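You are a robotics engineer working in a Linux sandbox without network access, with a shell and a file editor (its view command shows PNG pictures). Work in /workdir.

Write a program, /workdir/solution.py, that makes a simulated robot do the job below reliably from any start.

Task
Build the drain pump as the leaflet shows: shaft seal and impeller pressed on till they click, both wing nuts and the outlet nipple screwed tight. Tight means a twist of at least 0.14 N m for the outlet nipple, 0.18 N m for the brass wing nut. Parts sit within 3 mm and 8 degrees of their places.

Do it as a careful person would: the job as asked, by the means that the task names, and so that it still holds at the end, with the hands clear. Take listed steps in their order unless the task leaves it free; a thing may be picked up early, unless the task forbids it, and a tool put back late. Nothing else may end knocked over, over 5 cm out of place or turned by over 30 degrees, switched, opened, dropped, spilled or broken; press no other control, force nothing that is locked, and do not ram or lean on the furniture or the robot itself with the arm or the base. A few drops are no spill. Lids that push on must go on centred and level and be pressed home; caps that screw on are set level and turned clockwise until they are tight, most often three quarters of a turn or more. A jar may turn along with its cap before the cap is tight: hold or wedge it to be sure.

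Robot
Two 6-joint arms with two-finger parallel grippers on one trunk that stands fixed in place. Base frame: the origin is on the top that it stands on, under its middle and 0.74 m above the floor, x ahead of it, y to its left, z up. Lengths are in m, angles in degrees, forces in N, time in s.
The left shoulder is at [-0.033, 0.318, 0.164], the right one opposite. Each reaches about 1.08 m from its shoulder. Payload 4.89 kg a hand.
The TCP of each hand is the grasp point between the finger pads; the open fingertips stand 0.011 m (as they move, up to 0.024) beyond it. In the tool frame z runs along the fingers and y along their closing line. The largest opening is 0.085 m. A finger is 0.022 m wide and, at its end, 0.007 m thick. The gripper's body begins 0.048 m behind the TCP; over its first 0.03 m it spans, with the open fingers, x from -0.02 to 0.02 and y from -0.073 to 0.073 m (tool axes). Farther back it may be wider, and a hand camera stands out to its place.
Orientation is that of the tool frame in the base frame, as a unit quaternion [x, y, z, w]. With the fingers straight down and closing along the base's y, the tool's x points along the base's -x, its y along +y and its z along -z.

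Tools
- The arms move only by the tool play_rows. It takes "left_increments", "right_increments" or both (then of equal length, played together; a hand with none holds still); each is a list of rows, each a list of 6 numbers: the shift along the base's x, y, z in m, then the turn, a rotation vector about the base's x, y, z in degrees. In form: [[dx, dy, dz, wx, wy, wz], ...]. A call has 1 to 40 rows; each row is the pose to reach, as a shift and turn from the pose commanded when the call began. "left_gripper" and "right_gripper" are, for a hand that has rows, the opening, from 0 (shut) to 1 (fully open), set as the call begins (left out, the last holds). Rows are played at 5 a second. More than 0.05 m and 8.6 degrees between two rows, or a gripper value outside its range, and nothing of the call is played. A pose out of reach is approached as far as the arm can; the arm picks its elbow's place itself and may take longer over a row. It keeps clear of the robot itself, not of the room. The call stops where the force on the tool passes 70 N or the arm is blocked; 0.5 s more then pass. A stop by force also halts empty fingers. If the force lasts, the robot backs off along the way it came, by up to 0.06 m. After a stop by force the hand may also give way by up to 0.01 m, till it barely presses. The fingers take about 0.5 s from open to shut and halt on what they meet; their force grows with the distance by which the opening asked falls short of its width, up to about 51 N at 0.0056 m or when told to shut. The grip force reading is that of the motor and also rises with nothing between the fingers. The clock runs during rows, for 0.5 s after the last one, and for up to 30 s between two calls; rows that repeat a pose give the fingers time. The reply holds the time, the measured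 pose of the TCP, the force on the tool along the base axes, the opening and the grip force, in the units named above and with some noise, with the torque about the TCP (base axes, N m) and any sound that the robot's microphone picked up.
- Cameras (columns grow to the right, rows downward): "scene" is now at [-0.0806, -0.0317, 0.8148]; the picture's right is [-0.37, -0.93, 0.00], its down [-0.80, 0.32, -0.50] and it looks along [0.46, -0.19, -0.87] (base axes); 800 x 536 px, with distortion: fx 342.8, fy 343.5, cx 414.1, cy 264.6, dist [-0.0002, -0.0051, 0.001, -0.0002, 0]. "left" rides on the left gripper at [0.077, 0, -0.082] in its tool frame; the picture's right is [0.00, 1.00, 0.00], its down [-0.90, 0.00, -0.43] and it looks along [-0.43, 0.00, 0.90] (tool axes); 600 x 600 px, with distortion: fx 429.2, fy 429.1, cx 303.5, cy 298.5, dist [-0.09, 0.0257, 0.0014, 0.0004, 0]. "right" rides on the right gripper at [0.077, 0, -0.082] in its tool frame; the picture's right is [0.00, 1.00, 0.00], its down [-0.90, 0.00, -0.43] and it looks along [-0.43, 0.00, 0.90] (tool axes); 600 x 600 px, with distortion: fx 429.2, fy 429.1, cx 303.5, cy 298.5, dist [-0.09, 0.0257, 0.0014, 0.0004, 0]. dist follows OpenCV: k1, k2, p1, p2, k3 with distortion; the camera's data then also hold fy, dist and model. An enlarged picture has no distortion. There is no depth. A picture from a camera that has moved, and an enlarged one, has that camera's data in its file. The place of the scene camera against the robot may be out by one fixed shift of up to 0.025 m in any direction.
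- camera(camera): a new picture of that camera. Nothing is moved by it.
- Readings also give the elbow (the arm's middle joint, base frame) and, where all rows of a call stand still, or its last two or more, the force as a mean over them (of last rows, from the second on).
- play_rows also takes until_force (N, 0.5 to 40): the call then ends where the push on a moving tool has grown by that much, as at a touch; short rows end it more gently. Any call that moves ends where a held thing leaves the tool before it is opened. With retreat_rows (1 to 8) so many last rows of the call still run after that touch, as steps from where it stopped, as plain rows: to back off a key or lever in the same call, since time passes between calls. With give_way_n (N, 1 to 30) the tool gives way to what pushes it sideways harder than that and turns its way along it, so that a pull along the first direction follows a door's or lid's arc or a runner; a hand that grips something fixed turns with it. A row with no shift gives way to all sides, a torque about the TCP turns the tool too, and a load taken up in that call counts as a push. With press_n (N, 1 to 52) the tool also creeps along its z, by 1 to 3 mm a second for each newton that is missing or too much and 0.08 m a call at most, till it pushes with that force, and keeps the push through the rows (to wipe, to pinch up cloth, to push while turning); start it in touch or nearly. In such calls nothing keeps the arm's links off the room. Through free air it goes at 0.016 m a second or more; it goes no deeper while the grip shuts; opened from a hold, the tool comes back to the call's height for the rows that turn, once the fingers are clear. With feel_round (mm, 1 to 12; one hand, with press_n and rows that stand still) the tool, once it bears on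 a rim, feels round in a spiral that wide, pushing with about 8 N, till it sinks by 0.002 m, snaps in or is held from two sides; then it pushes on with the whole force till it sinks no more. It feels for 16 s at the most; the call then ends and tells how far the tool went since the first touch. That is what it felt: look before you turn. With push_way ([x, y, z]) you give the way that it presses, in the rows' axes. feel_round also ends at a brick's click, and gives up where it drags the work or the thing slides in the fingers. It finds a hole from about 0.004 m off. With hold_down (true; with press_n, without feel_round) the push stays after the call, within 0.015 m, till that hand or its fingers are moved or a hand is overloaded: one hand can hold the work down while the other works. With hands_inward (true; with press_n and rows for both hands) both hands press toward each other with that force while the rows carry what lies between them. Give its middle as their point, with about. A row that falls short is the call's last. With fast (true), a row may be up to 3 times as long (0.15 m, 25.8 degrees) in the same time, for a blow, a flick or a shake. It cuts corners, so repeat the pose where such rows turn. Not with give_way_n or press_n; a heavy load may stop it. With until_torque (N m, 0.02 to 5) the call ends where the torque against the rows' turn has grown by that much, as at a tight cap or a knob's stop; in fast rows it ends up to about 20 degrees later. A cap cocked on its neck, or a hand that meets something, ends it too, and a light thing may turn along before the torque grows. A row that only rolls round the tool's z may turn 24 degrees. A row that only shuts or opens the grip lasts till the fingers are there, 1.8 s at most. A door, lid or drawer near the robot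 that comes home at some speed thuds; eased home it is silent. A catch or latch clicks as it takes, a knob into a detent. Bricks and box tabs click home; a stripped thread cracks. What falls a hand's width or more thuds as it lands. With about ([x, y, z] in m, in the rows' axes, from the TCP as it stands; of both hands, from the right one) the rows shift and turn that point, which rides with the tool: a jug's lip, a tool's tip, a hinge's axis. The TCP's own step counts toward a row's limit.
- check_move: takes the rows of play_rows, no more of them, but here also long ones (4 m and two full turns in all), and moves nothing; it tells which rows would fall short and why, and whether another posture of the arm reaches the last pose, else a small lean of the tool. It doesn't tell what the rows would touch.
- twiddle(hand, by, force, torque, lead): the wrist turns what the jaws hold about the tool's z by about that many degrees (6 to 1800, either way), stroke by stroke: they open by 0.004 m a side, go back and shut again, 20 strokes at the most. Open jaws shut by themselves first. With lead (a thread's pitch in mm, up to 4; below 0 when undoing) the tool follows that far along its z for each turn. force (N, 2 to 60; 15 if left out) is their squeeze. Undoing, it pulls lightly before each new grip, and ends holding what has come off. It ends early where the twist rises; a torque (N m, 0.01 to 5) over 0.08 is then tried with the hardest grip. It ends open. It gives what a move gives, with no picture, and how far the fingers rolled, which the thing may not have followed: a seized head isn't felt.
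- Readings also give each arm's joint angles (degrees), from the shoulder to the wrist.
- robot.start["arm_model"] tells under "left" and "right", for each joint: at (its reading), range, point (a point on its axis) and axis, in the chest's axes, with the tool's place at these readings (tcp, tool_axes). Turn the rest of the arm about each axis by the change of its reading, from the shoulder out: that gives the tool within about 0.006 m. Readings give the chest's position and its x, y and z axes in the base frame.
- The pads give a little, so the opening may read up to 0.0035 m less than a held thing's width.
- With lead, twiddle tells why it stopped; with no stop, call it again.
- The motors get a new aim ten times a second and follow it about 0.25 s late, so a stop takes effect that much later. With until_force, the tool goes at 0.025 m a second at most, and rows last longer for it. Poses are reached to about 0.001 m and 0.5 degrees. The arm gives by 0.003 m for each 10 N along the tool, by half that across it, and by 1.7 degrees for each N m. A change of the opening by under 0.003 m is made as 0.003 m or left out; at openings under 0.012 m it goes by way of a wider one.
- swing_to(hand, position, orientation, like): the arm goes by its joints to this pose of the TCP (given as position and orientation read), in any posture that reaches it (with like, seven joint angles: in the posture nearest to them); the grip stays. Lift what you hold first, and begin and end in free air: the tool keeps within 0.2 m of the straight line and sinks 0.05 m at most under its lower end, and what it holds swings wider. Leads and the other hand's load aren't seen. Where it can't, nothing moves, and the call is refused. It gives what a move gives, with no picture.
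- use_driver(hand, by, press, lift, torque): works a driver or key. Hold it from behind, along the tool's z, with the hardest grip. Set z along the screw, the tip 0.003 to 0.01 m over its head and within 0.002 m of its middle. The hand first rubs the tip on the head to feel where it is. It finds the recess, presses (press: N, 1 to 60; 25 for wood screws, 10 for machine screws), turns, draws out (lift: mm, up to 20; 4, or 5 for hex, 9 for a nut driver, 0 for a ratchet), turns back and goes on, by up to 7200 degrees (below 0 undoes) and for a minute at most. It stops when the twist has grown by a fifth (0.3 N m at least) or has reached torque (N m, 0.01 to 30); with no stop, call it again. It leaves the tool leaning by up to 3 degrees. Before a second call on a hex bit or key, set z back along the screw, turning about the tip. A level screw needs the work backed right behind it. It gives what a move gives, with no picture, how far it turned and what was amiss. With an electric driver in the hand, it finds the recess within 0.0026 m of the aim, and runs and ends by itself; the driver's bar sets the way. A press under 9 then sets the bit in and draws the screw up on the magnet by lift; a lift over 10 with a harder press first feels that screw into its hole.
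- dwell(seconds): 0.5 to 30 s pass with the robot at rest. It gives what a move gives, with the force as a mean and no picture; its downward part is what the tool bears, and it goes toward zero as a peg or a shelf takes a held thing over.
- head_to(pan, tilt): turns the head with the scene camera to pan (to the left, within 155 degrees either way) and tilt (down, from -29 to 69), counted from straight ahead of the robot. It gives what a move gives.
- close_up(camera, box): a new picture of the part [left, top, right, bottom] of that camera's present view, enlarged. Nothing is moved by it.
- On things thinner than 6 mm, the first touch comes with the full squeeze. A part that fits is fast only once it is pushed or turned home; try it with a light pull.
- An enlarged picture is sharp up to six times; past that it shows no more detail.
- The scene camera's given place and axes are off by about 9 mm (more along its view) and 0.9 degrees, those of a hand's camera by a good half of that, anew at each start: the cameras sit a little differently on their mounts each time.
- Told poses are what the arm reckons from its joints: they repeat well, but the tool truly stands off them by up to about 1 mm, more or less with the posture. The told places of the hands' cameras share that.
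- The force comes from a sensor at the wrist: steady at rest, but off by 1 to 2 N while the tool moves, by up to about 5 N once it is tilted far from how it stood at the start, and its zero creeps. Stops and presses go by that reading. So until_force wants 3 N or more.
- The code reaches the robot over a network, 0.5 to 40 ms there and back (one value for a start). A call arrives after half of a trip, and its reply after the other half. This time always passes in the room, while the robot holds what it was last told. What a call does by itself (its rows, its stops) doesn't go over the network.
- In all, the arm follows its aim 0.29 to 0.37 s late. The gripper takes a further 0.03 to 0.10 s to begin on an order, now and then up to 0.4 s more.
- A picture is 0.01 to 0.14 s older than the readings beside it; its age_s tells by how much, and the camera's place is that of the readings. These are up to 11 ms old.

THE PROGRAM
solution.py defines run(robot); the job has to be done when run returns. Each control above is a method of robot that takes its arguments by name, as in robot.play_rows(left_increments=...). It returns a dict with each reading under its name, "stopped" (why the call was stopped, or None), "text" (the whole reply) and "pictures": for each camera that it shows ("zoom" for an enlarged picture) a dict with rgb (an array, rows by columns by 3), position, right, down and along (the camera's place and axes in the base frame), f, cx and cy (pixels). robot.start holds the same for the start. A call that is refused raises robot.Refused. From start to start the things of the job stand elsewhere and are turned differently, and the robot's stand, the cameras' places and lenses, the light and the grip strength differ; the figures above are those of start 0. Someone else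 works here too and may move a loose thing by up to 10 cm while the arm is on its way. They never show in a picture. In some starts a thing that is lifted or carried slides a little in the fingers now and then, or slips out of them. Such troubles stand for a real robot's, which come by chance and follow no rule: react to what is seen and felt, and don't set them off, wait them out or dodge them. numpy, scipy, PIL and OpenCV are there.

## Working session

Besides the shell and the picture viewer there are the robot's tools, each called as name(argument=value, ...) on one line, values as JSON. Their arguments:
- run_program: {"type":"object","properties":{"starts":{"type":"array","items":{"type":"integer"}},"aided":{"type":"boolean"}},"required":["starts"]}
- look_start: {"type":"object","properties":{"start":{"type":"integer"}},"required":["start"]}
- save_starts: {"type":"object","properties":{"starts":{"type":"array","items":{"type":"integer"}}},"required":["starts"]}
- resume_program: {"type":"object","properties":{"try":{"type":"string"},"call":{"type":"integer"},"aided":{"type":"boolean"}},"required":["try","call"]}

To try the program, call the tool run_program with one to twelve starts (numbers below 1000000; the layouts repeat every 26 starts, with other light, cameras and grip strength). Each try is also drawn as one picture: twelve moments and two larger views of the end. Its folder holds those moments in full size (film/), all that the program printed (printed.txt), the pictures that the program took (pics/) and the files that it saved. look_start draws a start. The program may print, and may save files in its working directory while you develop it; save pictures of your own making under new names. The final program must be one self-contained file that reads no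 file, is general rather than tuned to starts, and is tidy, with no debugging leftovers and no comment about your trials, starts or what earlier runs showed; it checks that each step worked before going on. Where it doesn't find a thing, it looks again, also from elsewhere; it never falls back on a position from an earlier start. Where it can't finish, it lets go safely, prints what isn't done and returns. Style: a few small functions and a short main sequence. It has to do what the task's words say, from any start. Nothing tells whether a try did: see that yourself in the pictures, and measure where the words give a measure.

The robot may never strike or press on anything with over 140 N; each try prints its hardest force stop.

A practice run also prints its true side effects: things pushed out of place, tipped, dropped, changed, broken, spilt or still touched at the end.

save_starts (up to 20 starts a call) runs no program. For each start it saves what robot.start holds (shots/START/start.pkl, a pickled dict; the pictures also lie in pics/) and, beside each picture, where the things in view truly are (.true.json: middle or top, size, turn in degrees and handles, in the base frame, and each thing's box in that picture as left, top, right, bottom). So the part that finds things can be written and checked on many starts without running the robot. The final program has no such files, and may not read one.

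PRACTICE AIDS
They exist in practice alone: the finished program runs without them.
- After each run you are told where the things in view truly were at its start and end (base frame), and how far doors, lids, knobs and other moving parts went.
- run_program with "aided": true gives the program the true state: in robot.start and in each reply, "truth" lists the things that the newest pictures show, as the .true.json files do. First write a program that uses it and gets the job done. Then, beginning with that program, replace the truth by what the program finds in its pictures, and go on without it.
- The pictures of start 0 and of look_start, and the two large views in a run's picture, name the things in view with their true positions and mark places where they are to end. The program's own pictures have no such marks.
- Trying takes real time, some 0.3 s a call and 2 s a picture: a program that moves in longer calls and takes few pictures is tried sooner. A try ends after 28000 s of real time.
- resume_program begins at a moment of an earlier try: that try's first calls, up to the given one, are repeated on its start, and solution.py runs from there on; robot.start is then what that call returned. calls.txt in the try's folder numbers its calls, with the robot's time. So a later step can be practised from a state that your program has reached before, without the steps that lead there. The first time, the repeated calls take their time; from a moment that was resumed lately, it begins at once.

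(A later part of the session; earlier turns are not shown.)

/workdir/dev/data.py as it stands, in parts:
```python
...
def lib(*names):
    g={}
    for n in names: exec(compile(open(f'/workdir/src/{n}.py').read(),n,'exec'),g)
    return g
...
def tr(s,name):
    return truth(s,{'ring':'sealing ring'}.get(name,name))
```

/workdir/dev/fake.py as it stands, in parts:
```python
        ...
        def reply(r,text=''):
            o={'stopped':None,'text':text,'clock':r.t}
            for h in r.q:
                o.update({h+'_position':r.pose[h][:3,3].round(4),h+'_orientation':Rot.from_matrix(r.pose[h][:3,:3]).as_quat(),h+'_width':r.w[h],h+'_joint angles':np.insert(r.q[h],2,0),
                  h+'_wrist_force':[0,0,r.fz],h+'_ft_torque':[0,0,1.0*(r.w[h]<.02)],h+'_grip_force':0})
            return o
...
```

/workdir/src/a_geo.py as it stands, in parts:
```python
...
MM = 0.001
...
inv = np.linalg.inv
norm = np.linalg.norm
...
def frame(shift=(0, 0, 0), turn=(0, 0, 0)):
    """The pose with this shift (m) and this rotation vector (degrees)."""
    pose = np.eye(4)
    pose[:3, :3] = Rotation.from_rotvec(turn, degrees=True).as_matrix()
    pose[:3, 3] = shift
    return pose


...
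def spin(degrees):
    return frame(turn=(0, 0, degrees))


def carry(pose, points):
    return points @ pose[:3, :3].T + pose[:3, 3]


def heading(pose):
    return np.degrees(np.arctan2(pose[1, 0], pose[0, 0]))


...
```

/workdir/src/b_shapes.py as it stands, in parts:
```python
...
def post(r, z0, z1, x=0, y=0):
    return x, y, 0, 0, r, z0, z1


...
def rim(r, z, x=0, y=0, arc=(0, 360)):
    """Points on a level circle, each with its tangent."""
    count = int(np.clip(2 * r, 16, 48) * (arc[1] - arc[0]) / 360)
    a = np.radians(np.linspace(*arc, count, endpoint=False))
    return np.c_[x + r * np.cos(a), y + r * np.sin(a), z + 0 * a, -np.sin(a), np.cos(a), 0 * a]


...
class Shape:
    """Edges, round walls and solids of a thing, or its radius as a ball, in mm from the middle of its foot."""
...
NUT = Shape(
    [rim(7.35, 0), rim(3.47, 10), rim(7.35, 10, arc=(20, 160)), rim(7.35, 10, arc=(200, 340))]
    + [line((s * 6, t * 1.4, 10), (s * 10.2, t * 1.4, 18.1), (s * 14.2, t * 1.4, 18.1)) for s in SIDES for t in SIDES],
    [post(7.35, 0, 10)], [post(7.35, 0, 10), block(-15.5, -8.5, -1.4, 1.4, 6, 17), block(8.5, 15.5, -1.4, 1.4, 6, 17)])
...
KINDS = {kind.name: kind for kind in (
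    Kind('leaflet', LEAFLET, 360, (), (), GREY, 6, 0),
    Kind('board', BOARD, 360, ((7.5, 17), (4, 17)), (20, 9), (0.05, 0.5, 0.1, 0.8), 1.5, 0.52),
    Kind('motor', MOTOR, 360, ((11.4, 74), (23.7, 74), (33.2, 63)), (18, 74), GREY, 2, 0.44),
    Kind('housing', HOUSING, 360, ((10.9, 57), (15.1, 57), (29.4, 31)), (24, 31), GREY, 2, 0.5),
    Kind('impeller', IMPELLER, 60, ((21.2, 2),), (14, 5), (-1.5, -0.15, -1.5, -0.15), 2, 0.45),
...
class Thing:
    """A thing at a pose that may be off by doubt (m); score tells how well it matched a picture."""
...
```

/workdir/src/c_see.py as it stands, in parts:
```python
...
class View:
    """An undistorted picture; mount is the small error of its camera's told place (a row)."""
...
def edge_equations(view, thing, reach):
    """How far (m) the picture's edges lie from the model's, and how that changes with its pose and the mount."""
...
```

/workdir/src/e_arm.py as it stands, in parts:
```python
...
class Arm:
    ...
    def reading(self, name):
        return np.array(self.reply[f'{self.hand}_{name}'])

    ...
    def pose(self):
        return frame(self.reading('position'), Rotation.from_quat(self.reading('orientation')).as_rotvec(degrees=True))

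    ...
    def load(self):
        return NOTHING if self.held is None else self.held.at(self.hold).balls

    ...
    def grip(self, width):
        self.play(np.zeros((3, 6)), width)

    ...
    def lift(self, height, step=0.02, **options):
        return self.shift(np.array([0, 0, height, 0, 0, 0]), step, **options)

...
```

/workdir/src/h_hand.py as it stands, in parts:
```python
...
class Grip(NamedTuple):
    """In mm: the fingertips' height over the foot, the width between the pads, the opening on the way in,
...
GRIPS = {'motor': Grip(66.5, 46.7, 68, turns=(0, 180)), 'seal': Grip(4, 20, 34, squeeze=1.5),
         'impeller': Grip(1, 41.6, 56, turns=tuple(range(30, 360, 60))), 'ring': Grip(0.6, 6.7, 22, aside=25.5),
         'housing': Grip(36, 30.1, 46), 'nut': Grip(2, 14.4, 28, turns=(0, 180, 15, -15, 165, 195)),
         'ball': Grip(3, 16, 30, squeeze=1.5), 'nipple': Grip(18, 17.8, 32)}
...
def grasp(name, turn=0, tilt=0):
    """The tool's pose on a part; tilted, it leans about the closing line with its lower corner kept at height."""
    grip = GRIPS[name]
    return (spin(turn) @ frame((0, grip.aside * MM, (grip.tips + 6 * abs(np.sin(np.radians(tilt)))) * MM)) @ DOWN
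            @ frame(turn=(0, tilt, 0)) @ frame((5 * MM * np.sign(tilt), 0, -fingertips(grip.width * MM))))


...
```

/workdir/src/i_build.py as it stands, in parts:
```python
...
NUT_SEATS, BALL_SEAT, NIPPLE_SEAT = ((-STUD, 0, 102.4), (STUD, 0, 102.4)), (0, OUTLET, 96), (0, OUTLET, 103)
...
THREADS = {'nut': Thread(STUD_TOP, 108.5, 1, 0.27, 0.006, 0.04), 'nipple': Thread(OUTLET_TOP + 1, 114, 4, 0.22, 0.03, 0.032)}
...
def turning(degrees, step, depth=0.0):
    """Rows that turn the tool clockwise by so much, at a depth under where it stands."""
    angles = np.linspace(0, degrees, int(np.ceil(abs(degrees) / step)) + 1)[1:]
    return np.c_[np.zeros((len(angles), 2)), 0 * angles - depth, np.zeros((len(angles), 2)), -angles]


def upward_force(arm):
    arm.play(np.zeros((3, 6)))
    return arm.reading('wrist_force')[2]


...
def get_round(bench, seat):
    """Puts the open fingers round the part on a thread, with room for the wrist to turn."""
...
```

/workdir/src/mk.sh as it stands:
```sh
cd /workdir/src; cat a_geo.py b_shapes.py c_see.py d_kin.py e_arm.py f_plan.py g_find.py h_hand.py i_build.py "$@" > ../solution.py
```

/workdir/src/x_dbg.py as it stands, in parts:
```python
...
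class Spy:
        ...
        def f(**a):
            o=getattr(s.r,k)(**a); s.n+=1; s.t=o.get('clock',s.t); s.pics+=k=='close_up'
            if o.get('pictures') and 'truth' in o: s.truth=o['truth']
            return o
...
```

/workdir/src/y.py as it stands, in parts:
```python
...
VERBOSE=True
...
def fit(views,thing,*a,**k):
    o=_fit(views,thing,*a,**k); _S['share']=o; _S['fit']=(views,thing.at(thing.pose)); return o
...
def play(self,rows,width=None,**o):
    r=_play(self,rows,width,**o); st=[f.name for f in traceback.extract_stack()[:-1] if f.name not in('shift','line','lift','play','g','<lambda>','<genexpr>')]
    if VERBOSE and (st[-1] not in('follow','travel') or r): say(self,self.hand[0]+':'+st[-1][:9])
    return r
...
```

```bash
cd /workdir/runs/028_start7 && sed -n '1,/STEP 13/p' log.txt | grep -v "^  [rl]:\|track motor" | cut -c1-330;  sed -n '/STEP 14/,$p' log.txt | grep -v "recover\|upward" | cut -c1-200; ls pics | head -12
```

```text
STEP 12 nuts call 279 t=0 cpu=1
   track nut True (387.9 -382.8 103.2 | -94.7 lean 0.0) share 0.59 o002_nut
CURVE 52.4 from -95 to 146 free 0.01 0.02 0.02 0.02 -0.01 0.02 0.02 0.00 0.02 0.01 0.02 0.01 0.02 0.01 0.03 0.02 0.02 0.00 0.02 0.02 0.03
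clock: 492.0
left_position: [0.3619, 0.2854, 0.4197]
left_orientation: [0.0, 1.0, 0.0, 0.0]
left_wrist_force: [-0.2, 0.1, -0.6]
left_mean force: [-0.18, 0.09, -0.54]
left_ft_torque: [-0.02, -0.06, -0.01]
left_width: 0.0851
left_grip_force: 0.2
left_joint angles: [0.1, -24.2, 0.0, 97.9, 73.7, 90.0, 0.0]
left_elbow: [-0.1138, 0.4129, 0.5519]
right_position: [0.3887, -0.3834, 0.1284]
right_orientation: [0.296, 0.955, -0.002, 0.003]
right_wrist_force: [-1.4, -3.1, 10.6]
right_mean force: [-1.49, -2.81, 10.85]
right_ft_torque: [-0.12, 0.17, 0.04]
right_width: 0.0141
right_grip_force: 39.7
right_joint angles: [-17.4, -18.9, 0.0, 139.0, 120.4, 90.2, 17.0]
right_elbow: [-0.0691, -0.372, 0.5661]
right joints allow a turn about the tool's z of: [150.0, -190.0]
chest position: [0.0001, 0.0, 0.164]
chest axes: [[1.0, 0.0, 0.0001], [0.0, 1.0, -0.0001], [-0.0001, 0.0001, 1.0]]
head pan, tilt: [-20.1, 68.7]
   track nut True (308.2 -449.8 104.0 | -97.1 lean 0.0) share 0.74 o004_nut
CURVE -52.4 from -97 to 143 free 0.0 0.04 0.03 0.03 0.03 0.04 0.03 0.04 0.03 0.01 0.02 0.03 0.02 0.03 0.03 0.03 0.03 0.04 0.02 -0.01 0.03
   track nut True (387.7 -382.6 103.0 | -54.2 lean 0.0) share 0.74 o006_nut
CURVE 52.4 from -54 to -174 free 0.0 0.02 0.03 0.04 0.03 0.03 0.03 0.04 0.02 0.03 0.05 0.02 0.03 0.04 0.03 0.04 0.03 0.04 0.03 0.03 0.04
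   track nut True (308.4 -449.8 103.4 | 141.7 lean 0.0) share 0.82 o008_nut
CURVE -52.4 from 142 to 22 free 0.01 -0.01 0.02 0.02 0.01 -0.02 0.06 0.00 0.02 0.03 0.03 0.01 0.03 0.01 0.01 0.04 0.04 0.03 0.03 0.02 0.01
   track nut True (387.7 -382.1 103.1 | -173.8 lean 0.0) share 0.86 o010_nut
CURVE 52.4 from -174 to 73 free 0.02 0.03 0.02 0.02 0.01 0.02 0.02 0.02 0.04 0.05 0.06 0.08 0.03 -0.04 -0.01 0.06 0.04 0.13 0.13 0.28
   track nut True (308.9 -449.4 103.1 | -126.5 lean 0.0) share 0.58 o012_nut
CURVE -52.4 from -126 to 113 free 0.02 0.06 0.04 0.08 0.06 0.05 0.06 0.08 0.07 0.11 0.14 0.09 0.17 0.20 0.24 0.25 0.24 0.17 0.07 -0.04 -0.02
   track nut True (387.3 -381.4 102.2 | -83.1 lean 0.0) share 0.73 o014_nut
CURVE 52.4 from -83 to 157 free 0.01 0.07 0.00 -0.06 0.09 0.10 0.11 0.11 0.12 0.11 0.16 0.14 0.13 0.13 0.13 0.11 0.15 0.16 0.16 0.16 0.14
   track nut True (308.4 -449.0 102.5 | -52.8 lean 0.0) share 0.65 o016_nut
CURVE -52.4 from -53 to -172 free 0.01 0.09 -0.02 -0.10 0.08 0.15 0.19 0.16 0.15 0.10 0.10 0.12 0.12 0.16 0.18 0.14 0.17 0.13 0.23 0.15 0.15
   track nut True (387.6 -381.5 103.1 | -178.8 lean 0.0) share 0.70 o018_nut
CURVE 52.4 from -179 to 158 free 0.0 0.08 -0.03 -0.01 0.32
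   track nut True (308.4 -449.0 103.0 | -148.3 lean 0.0) share 0.74 o020_nut
CURVE -52.4 from -148 to -172 free 0.0 0.04 -0.03 -0.03 0.32
   track nut True (387.9 -381.5 103.3 | -178.8 lean 0.0) share 0.75 o022_nut
CURVE 52.4 from -179 to 158 free 0.0 0.07 -0.04 -0.04 0.37
   track nut True (308.3 -449.2 102.9 | -147.3 lean 0.0) share 0.64 o024_nut
CURVE -52.4 from -147 to 147 free 0.02 0.05 -0.03 -0.11 0.10 0.20 0.21 0.04 0.20 0.27 0.27 0.36
STEP 13 ball call 622 t=891 cpu=7
STEP 14 start the nipple call 650 t=923 cpu=9
   track nipple True (373.8 -572.2 0.0 | 18.3 lean 0.0) share 0.73 o033_nipple
   track nipple True (373.9 -572.2 0.0 | 18.3 lean 0.0) share 0.60 o034_nipple
  r:take    #658 t=931 (374.3 -572.4 44.7 | -56.9 lean 0.3) w=33.3 g=0 F=[0.4 0.4 0.8] T=[-0.05  0.07  0.01]  
  r:take    #659 t=932 (374.1 -572.6 41.9 | -56.5 lean 0.3) w=33.3 g=0 F=[0.4 0.5 0.8] T=[-0.09  0.06  0.01]  
  r:grip    #660 t=934 (374.1 -572.6 42.0 | -56.5 lean 0.3) w=17.9 g=41 F=[0.3 0.5 0.8] T=[-0.08  0.04  0.02]  
  r:take    #661 t=936 (373.8 -572.1 92.0 | -56.5 lean 0.3) w=17.9 g=40 F=[ 0.3  0.  -0.1] T=[-0.02  0.05  0.  ]  
   holds nipple True (373.2 -571.3 50.8 | 18.5 lean 0.0) share 0.89 o035_held hold (0.3 -1.0 41.2 | -75.0 lean 0.3)
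   holds nipple True (384.3 -457.9 142.9 | 20.6 lean 0.0) share 0.88 o036_held hold (0.5 -1.2 41.4 | -75.0 lean 0.3)
   track motor True (347.6 -415.3 0.0 | 40.5 lean 0.0) share 0.90 o037_pump
  r:line_up #668 t=941 (385.1 -458.9 164.3 | -54.4 lean 0.3) w=17.9 g=40 F=[-0.2  0.4  0.6] T=[-0.06 -0.02  0.02]  
   holds nipple True (384.4 -458.0 122.8 | 20.6 lean 0.0) share 0.92 o038_held hold (0.3 -1.1 41.5 | -75.0 lean 0.3)
   track motor True (347.4 -415.0 0.0 | 40.6 lean 0.0) share 0.81 o039_pump
  r:line_up #672 t=942 (384.9 -459.1 157.7 | -54.4 lean 0.3) w=17.9 g=40 F=[0.5 0.2 0.6] T=[-0.03  0.1   0.  ]  
  r:lower   #674 t=945 (385.4 -458.6 152.5 | -54.4 lean 0.1) w=17.9 g=40 F=[ 1.1  1.2 -0.6] T=[-0.18  0.04 -0.01]  
  r:start_thr #675 t=954 (385.9 -458.0 150.4 | -4.5 lean 0.0) w=17.9 g=40 F=[-1.6  1.2 10.5] T=[-0.01  0.21  0.04]  
  r:start_thr #676 t=955 (385.6 -457.8 150.6 | -4.5 lean 0.2) w=17.9 g=40 F=[ 4.  -0.5 -2.5] T=[-0.08  0.06  0.01]  
  r:start_thr #678 t=957 (385.8 -458.1 150.4 | -4.6 lean 0.1) w=17.9 g=40 F=[ 1.3 -0.7  2.2] T=[-0.04  0.06  0.02]  
  r:grip    #679 t=958 (385.8 -458.0 149.3 | -4.6 lean 0.1) w=32.3 g=0 F=[0.4 0.1 0.1] T=[-0.01  0.06  0.02]  
  r:release #680 t=960 (385.2 -457.8 199.3 | -4.6 lean 0.1) w=32.3 g=0 F=[ 0.6  0.  -0.3] T=[0.   0.1  0.01]  
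  r:attempt #681 t=961 (385.3 -457.9 199.3 | -4.6 lean 0.1) w=32.3 g=0 F=[ 0.5  0.  -0.4] T=[-0.01  0.08  0.  ]  
STEP 15 run the nipple down call 681 t=961 cpu=10
   track motor True (348.5 -416.0 0.0 | 40.3 lean 0.0) share 0.71 o040_pump
   track nipple True (384.8 -459.0 110.3 | -67.9 lean 0.0) share 0.67 o041_nipple
  r:get_round #689 t=976 (385.3 -459.1 155.3 | -68.0 lean 0.0) w=32.3 g=0 F=[0.4 0.8 0.4] T=[-0.12  0.08  0.  ]  
  r:get_round #690 t=977 (385.5 -459.0 152.0 | -68.0 lean 0.0) w=32.3 g=0 F=[0.2 0.2 0.5] T=[-0.05  0.04  0.01]  
  r:run_down #691 t=980 (384.8 -457.7 150.7 | 112.2 lean 0.3) w=17.6 g=40 F=[0.4 4.5 3.5] T=[-0.09  0.01 -0.02]  
  r:run_down #692 t=984 (385.4 -459.4 150.1 | -67.8 lean 0.0) w=32.3 g=0 F=[0.1 0.2 0.1] T=[-0.03  0.02  0.  ]  
  r:run_down #693 t=988 (385.0 -458.3 148.8 | 112.2 lean 0.0) w=17.6 g=39 F=[1.1 5.5 3.3] T=[0.04 0.02 0.02]  
  r:run_down #694 t=991 (384.8 -459.1 147.8 | -67.7 lean 0.2) w=32.3 g=0 F=[0.1 0.6 0.1] T=[-0.08  0.03  0.02]  
  r:run_down #695 t=994 (384.8 -458.6 147.0 | 162.1 lean 0.3) w=17.6 g=40 F=[0.2 1.2 3.5] T=[-0.05  0.04  0.02]  
  r:grip    #696 t=996 (384.9 -458.6 147.0 | 162.1 lean 0.3) w=32.3 g=0 F=[0.2 0.1 0.6] T=[-0.02  0.04  0.  ]  
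  r:run_down #697 t=997 (384.4 -458.5 196.7 | 162.1 lean 0.3) w=32.3 g=0 F=[ 0.7  0.1 -0.2] T=[-0.02  0.12 -0.01]  
  r:attempt #698 t=998 (384.5 -458.5 196.6 | 162.1 lean 0.3) w=32.3 g=0 F=[ 0.6  0.1 -0.3] T=[-0.01  0.1  -0.01]  
STEP 16 tighten the nipple call 698 t=998 cpu=10
   track motor True (349.4 -415.8 0.0 | 39.2 lean 0.0) share 0.72 o042_pump
   track nipple True (385.0 -459.5 106.2 | -79.0 lean 0.0) share 0.83 o043_nipple
  r:get_round #705 t=1007 (385.5 -459.9 151.0 | -79.1 lean 0.2) w=32.3 g=0 F=[0.3 0.  0.5] T=[0.   0.05 0.01]  
  r:get_round #706 t=1008 (385.7 -459.8 147.8 | -79.1 lean 0.2) w=32.3 g=0 F=[0.4 0.6 0.7] T=[-0.08  0.07  0.02]  
  r:grip    #708 t=1011 (385.4 -459.9 147.8 | -79.1 lean 0.2) w=17.6 g=40 F=[-0.7 -0.7  0.9] T=[-0.06  0.19  0.01]  
  r:tighten #709 t=1012 (385.4 -460.0 147.8 | -79.1 lean 0.2) w=17.6 g=40 F=[-2.8  1.5 11.6] T=[-0.04  0.21  0.  ]  
CURVE 0 from -79 to 77 free 0.01 0.03 0.04 0.02 0.03 0.02 0.03 0.03 0.03 0.03 0.02 0.03 0.02 0.02 0.03 0.02 0.02 0.02 0.01 0.03 0.03 0.01 0.01 0.01 0.03 0.02 0.02 0.03 0.02 0.02 0.03 0.03 0.02 0.02 0.
   track motor True (350.4 -418.1 0.0 | 38.7 lean 0.0) share 0.80 o044_pump
   track nipple True (385.6 -462.2 105.3 | -129.5 lean 0.0) share 0.78 o045_nipple
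CURVE 0 from -129 to 153 free 0.0 0.04 0.03 0.03 0.04 0.05 0.03 0.05 0.02 0.04 0.10 0.15 0.16 0.23
327_zoom.json
327_zoom.png
328_zoom.json
328_zoom.png
329_zoom.json
329_zoom.png
361_zoom.json
361_zoom.png
362_zoom.json
362_zoom.png
363_zoom.json
363_zoom.png
```

```bash
cd /workdir && cat > src/z.py <<'EOF'
RESUME=('027',12)
GRIPS['nut']=Grip(11.2,2.8,22,turns=(0,180))
LEAN_ON=7*MM
def tighten(bench, seat, most, twist_to):
    arm = bench.builder
    part = get_round(bench, seat)
    thread, turned, twist = THREADS[part.name], 0, 0.05
    upward_force(arm)
    free = arm.reading('ft_torque')[2]
    arm.grip(0)
    arm.lift(-LEAN_ON - MM)
    log=[]
    global VERBOSE; VERBOSE=False
    while twist < twist_to and turned < most:
        step = 8
        rows = turning(step, 10)
        arm.play(np.vstack([rows, rows[-1], rows[-1]]))
        turned, twist = turned + step, arm.reading('ft_torque')[2] - free
        log.append('%.2f(%.1f,%.0f,%.0f)%s'%(twist,arm.width*1000,norm(arm.reading('wrist_force')[:2]),arm.reading('wrist_force')[2],'CRACK' if 'heard' in arm.reply['text'] else ''))
    print('CURVE',seat[0],'from %.0f to %.0f'%(heading(part.pose),heading(arm.pose)),'free',free,' '.join(log))
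    arm.play([(0, 0, 0, 0, 0, 3)] * 2)
    arm.play([(0, 0, LEAN_ON + MM, 0, 0, 0)] * 2)
    part.pose = arm.pose @ inv(grasp(part.name))
    arm.grip(thread.opening)
    arm.lift(0.05)
    return twist >= twist_to
def tighten_nuts(bench):
  for to in (.27,.27,.4,.7):
    tight = []
    for seat in NUT_SEATS[::-1] * (8 if to<.5 else 1):
        tight.append(tighten(bench, seat, 120, to))
        if tight[-2:] == [True]*2:
            break
STEPS=STEPS[:12]+(('nuts',tighten_nuts),)
EOF
sh src/mk.sh x_dbg.py y.py z.py
```

```text
(no output)
```

resume_program(try="027_start7", call=279)

```text
start 7: the program ran to its end; ended at 810 s after 285 calls; force stops 0; side effects: none; picture: runs/029_start7/film.png
truly, at the start (base frame, m): drain pump motor middle [0.347, -0.416, 0.056], turned 39.0 degrees; sealing ring middle [0.101, -0.072, 0.022], turned -54.0 degrees; pump housing middle [0.517, -0.526, 0.029], turned -18.0 degrees; check ball middle [0.221, -0.182, 0.008], turned 40.0 degrees; shaft seal middle [0.182, 0.022, 0.006], turned -175.0 degrees; impeller middle [0.324, -0.279, 0.007], turned 58.0 degrees; brass wing nut middle [0.473, -0.371, 0.009], turned 158.0 degrees; brass wing nut middle [0.405, -0.65, 0.009], turned 130.0 degrees; outlet nipple middle [0.373, -0.572, 0.02], turned -144.0 degrees; leaflet middle [0.478, -0.132, 0.133], turned -41.0 degrees
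truly, at the end (base frame, m): drain pump motor middle [0.356, -0.423, 0.056], turned 50.0 degrees; sealing ring middle [0.357, -0.423, 0.068], turned 55.0 degrees; pump housing middle [0.373, -0.436, 0.1], turned 50.0 degrees; check ball middle [0.221, -0.182, 0.008], turned 40.0 degrees; impeller middle [0.356, -0.423, 0.091], turned -10.0 degrees; brass wing nut middle [0.323, -0.463, 0.112], turned 95.0 degrees; brass wing nut middle [0.39, -0.383, 0.112], turned -84.0 degrees; outlet nipple middle [0.373, -0.572, 0.02], turned -144.0 degrees; leaflet middle [0.478, -0.132, 0.133], turned -41.0 degrees
END t=810 pics=39 cpu=7
```

```bash
cd /workdir/runs/029_start7 && grep -v "^  [rl]:" log.txt | cut -c1-400
```

```text
STEP 12 nuts call 279 t=0 cpu=0
   track motor True (347.8 -416.7 0.0 | 40.3 lean 0.0) share 0.84 o001_pump
   track nut True (387.8 -382.8 103.1 | -94.8 lean 0.0) share 0.58 o002_nut
CURVE 52.4 from -95 to 145 free 0.0 0.03(3.2,7,22) 0.03(3.2,7,22) 0.04(3.2,6,23) 0.00(3.2,7,22) 0.01(3.2,7,22) 0.04(3.2,7,22) 0.01(3.2,4,21) 0.04(3.2,3,21) 0.03(3.2,4,21) 0.04(3.2,4,21) 0.01(3.2,4,21) 0.05(3.2,4,21) 0.04(3.2,4,19) 0.03(3.2,3,19) 0.03(3.2,4,19)
   track motor True (348.3 -416.6 0.0 | 40.1 lean 0.0) share 0.89 o003_pump
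   track nut True (308.2 -450.3 104.1 | -97.1 lean 0.0) share 0.74 o004_nut
CURVE -52.4 from -97 to 143 free 0.0 0.01(3.2,8,22) 0.04(3.2,8,23) 0.03(3.2,7,19) 0.03(3.2,8,20) 0.01(3.2,8,20) 0.04(3.2,7,20) 0.03(3.2,10,21) 0.02(3.2,10,21) 0.02(3.2,9,22) 0.04(3.2,10,22) 0.04(3.2,10,22) 0.03(3.2,11,22) 0.03(3.2,10,21) 0.04(3.2,11,22) 0.04(3.2,10,21)
   track motor True (348.3 -417.0 0.0 | 40.8 lean 0.0) share 0.90 o005_pump
   track nut True (387.9 -382.9 102.9 | -30.8 lean 0.0) share 0.78 o006_nut
CURVE 52.4 from -31 to -151 free 0.0 0.02(3.2,6,23) 0.04(3.2,7,23) 0.03(3.2,7,23) 0.02(3.2,7,23) -0.02(3.2,7,23) 0.03(3.2,7,23) -0.01(3.2,7,23) 0.03(3.2,7,23) 0.04(3.2,7,23) 0.03(3.2,7,23) 0.04(3.2,8,23) 0.05(3.2,7,23) 0.04(3.2,8,23) 0.03(3.2,8,23) 0.03(3.2,9,21)
   track motor True (349.5 -416.9 0.0 | 41.1 lean 0.0) share 0.88 o007_pump
   track nut True (310.0 -451.3 103.2 | 145.3 lean 0.0) share 0.68 o008_nut
CURVE -52.4 from 145 to 25 free 0.0 0.04(3.2,7,23) 0.04(3.2,7,23) 0.05(3.2,7,23) 0.06(3.2,7,23) 0.04(3.2,7,23) 0.05(3.2,7,23) 0.05(3.2,7,23) 0.04(3.2,8,23) 0.04(3.2,7,23) 0.03(3.2,8,23) 0.04(3.2,11,24) 0.04(3.2,10,20) 0.03(3.2,10,20) 0.02(3.2,10,21) 0.04(3.2,11,21)
   track motor True (349.2 -417.0 0.0 | 41.2 lean 0.0) share 0.81 o009_pump
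   track nut True (388.6 -382.5 102.6 | -135.5 lean 0.0) share 0.57 o010_nut
CURVE 52.4 from -136 to 105 free 0.01 0.04(3.2,6,23) 0.03(3.2,6,23) 0.03(3.2,6,23) 0.01(3.2,6,23) 0.03(3.2,6,23) 0.03(3.2,6,22) 0.03(3.2,6,22) 0.03(3.2,6,23) 0.03(3.2,6,23) 0.04(3.2,6,23) 0.03(3.2,6,23) 0.07(3.2,6,23) 0.07(3.2,7,23) 0.11(3.2,6,22) 0.19(3.2,6,23)
   track motor True (349.4 -417.0 0.0 | 41.2 lean 0.0) share 0.82 o011_pump
   track nut True (309.9 -451.4 103.5 | -151.8 lean 0.0) share 0.70 o012_nut
CURVE -52.4 from -152 to 121 free 0.0 0.05(3.2,12,24) 0.08(3.2,12,23) 0.09(3.2,12,23) 0.09(3.2,11,21) 0.09(3.2,10,21) 0.11(3.2,11,20) 0.16(3.2,10,21) 0.17(3.2,10,20) 0.20(3.2,11,21) 0.25(3.2,10,20) 0.31(3.5,10,20)
   track motor True (349.0 -417.3 0.0 | 41.6 lean 0.0) share 0.84 o013_pump
   track nut True (388.3 -382.6 101.7 | -71.5 lean 0.0) share 0.77 o014_nut
CURVE 52.4 from -71 to -78 free 0.01 0.61(3.5,7,23)
   track motor True (349.0 -417.2 0.0 | 41.7 lean 0.0) share 0.86 o015_pump
   track nut True (388.2 -382.3 101.6 | -76.3 lean 0.0) share 0.85 o016_nut
CURVE 52.4 from -76 to -83 free 0.03 0.61(3.5,7,25)
   track motor True (349.5 -416.8 0.0 | 41.7 lean 0.0) share 0.86 o017_pump
   track nut True (310.3 -451.8 102.5 | -56.2 lean 0.0) share 0.70 o018_nut
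CURVE -52.4 from -56 to -63 free 0.04 0.32(3.5,7,23)
   track motor True (348.6 -417.0 0.0 | 41.8 lean 0.0) share 0.86 o019_pump
   track nut True (387.8 -382.1 101.9 | -81.5 lean 0.0) share 0.82 o020_nut
CURVE 52.4 from -81 to -88 free 0.0 0.77(4.5,6,22)
   track motor True (349.3 -416.4 0.0 | 41.9 lean 0.0) share 0.84 o021_pump
   track nut True (310.1 -451.5 102.4 | -61.4 lean 0.0) share 0.71 o022_nut
CURVE -52.4 from -61 to -76 free 0.02 0.40(3.5,7,23) 0.48(3.5,8,23)
   track motor True (349.0 -416.9 0.0 | 41.9 lean 0.0) share 0.86 o023_pump
   track nut True (388.2 -381.9 101.6 | -71.7 lean 0.0) share 0.67 o024_nut
CURVE 52.4 from -72 to -86 free 0.02 0.69(4.5,6,23) 0.85(4.8,6,23)
   track motor True (356.2 -422.2 0.0 | 51.3 lean 0.0) share 0.76 o025_pump
   track nut True (323.5 -463.0 102.7 | -64.9 lean 0.0) share 0.80 o026_nut
CURVE -52.4 from -65 to -87 free 0.0 0.57(3.5,6,23) 0.69(3.8,7,23) 0.78(4.8,7,22)
```

```bash
cd /workdir
python3 - <<'EOF'
import sys,pickle; sys.path.insert(0,'/workdir/dev')
from data import *
g=lib('a_geo','b_shapes','c_see','d_kin'); globals().update(g)
V=pickle.load(open('runs/010_start7/views.pkl','rb'))
print(type(V[29]),[type(x) for x in V[29]] if not isinstance(V[29],dict) else V[29].keys())
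ims=[]
for v in V[29:33]:
    p=v if isinstance(v,dict) else [x for x in v if isinstance(x,dict) and 'rgb' in x][0]
    ims.append(p['rgb'])
cv2.imwrite('v/m1.png',np.hstack(ims[:2])[...,::-1])
EOF
```

```text
<class 'tuple'> [<class 'str'>, <class 'dict'>, <class 'dict'>, <class 'numpy.ndarray'>, <class 'int'>]
```

View /workdir/v/m1.png

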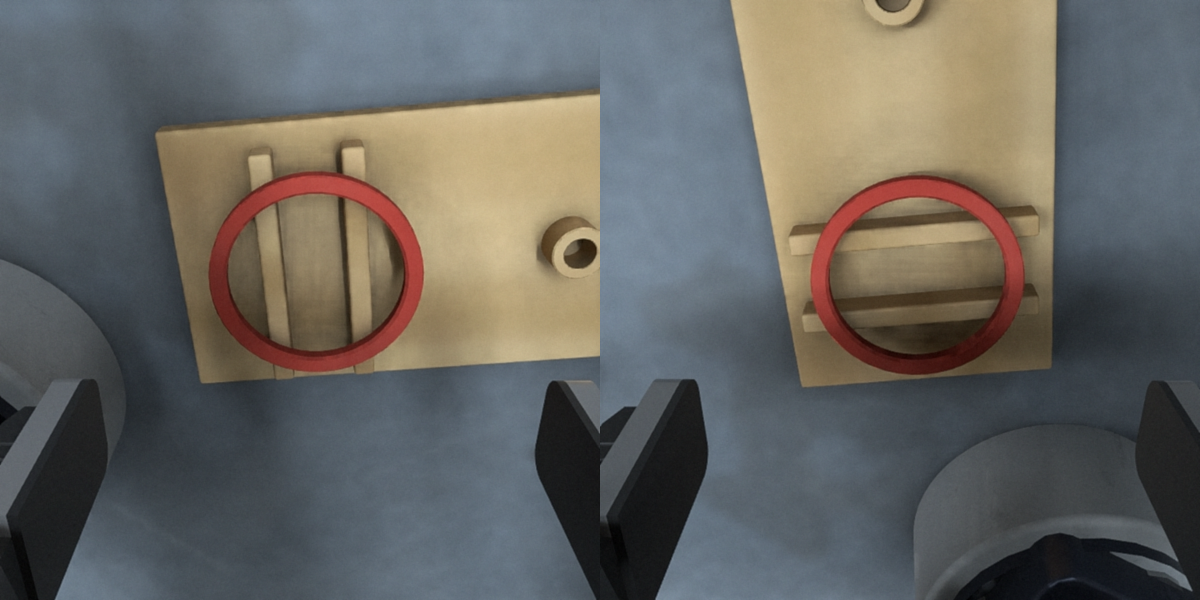

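```bash
cd /workdir && python3 - <<'EOF'
import sys,pickle; sys.path.insert(0,'/workdir/dev')
from data import *
g=lib('a_geo','b_shapes','c_see','d_kin'); globals().update(g)
print(tr(7,'ring'))
V=pickle.load(open('runs/010_start7/views.pkl','rb'))
mount=np.array([-3.65e-3,5.72e-3,-11.81e-3,-.73,-.07,-.04])
views=[View(v[1],mount.copy()) for v in V[29:33]]
res=[]
for ri in (23.9,24.2,24.5,24.8):
  for ro in (29.2,29.5,29.8,30.1):
    for h in (3.5,4.5,5.5,6.5):
        m=(ri+ro)/2
        S=Shape([rim(r,z) for r in (ri,ro) for z in (0,h)],[],[post((ro-ri)/2+.3,0,h,*carry(spin(a),np.array([m,0,0]))[:2]) for a in range(0,360,6)])
        t=Thing(KINDS['ring']._replace(shape=S),frame((.100,-.0712,.019)))
        sh=fit(views,t,(2,1.5,1,.7,.5,.4),(.02,.02,.003,0,0,0))
        e=[edge_equations(v,t,.001) for v in views]; r=np.concatenate([x[0] for x in e])*1000
        res.append((np.mean(np.minimum(abs(r),.6)),sh,ri,ro,h,(t.pose[:3,3]*1000).round(1)))
for r in sorted(res,key=lambda r:r[0])[:8]: print(r)
EOF
```

```text
[{'name': 'sealing ring', 'centre': [0.101, -0.072, 0.022], 'size': [0.058, 0.058, 0.005], 'yaw': -54.0, 'tilt': 0, 'foot_top_z': [0.019, 0.024]}]
(np.float64(0.14445483645644244), np.float64(0.9616420832296584), 24.2, 29.2, 3.5, array([100.8, -71.3,  20. ]))
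(np.float64(0.17339230451656248), np.float64(0.9162059483319722), 24.5, 29.2, 3.5, array([100.8, -71.2,  19.9]))
(np.float64(0.2031895153307882), np.float64(0.7917840414591235), 24.5, 29.2, 4.5, array([100.8, -71.3,  19.2]))
(np.float64(0.21102545097385908), np.float64(0.808859533017935), 24.2, 29.2, 4.5, array([100.8, -71.3,  19.1]))
(np.float64(0.2114471982235726), np.float64(0.8221194778575378), 24.2, 29.5, 3.5, array([100.8, -71.3,  19.8]))
(np.float64(0.22459476341791038), np.float64(0.7870635135699127), 24.5, 29.5, 3.5, array([101. , -71.2,  19.7]))
(np.float64(0.23089308458832905), np.float64(0.7411504506574988), 23.9, 29.2, 3.5, array([100.8, -71.3,  20.2]))
(np.float64(0.23950488225459893), np.float64(0.7559251085566036), 24.2, 29.2, 6.5, array([100.8, -71.3,  16.9]))
```

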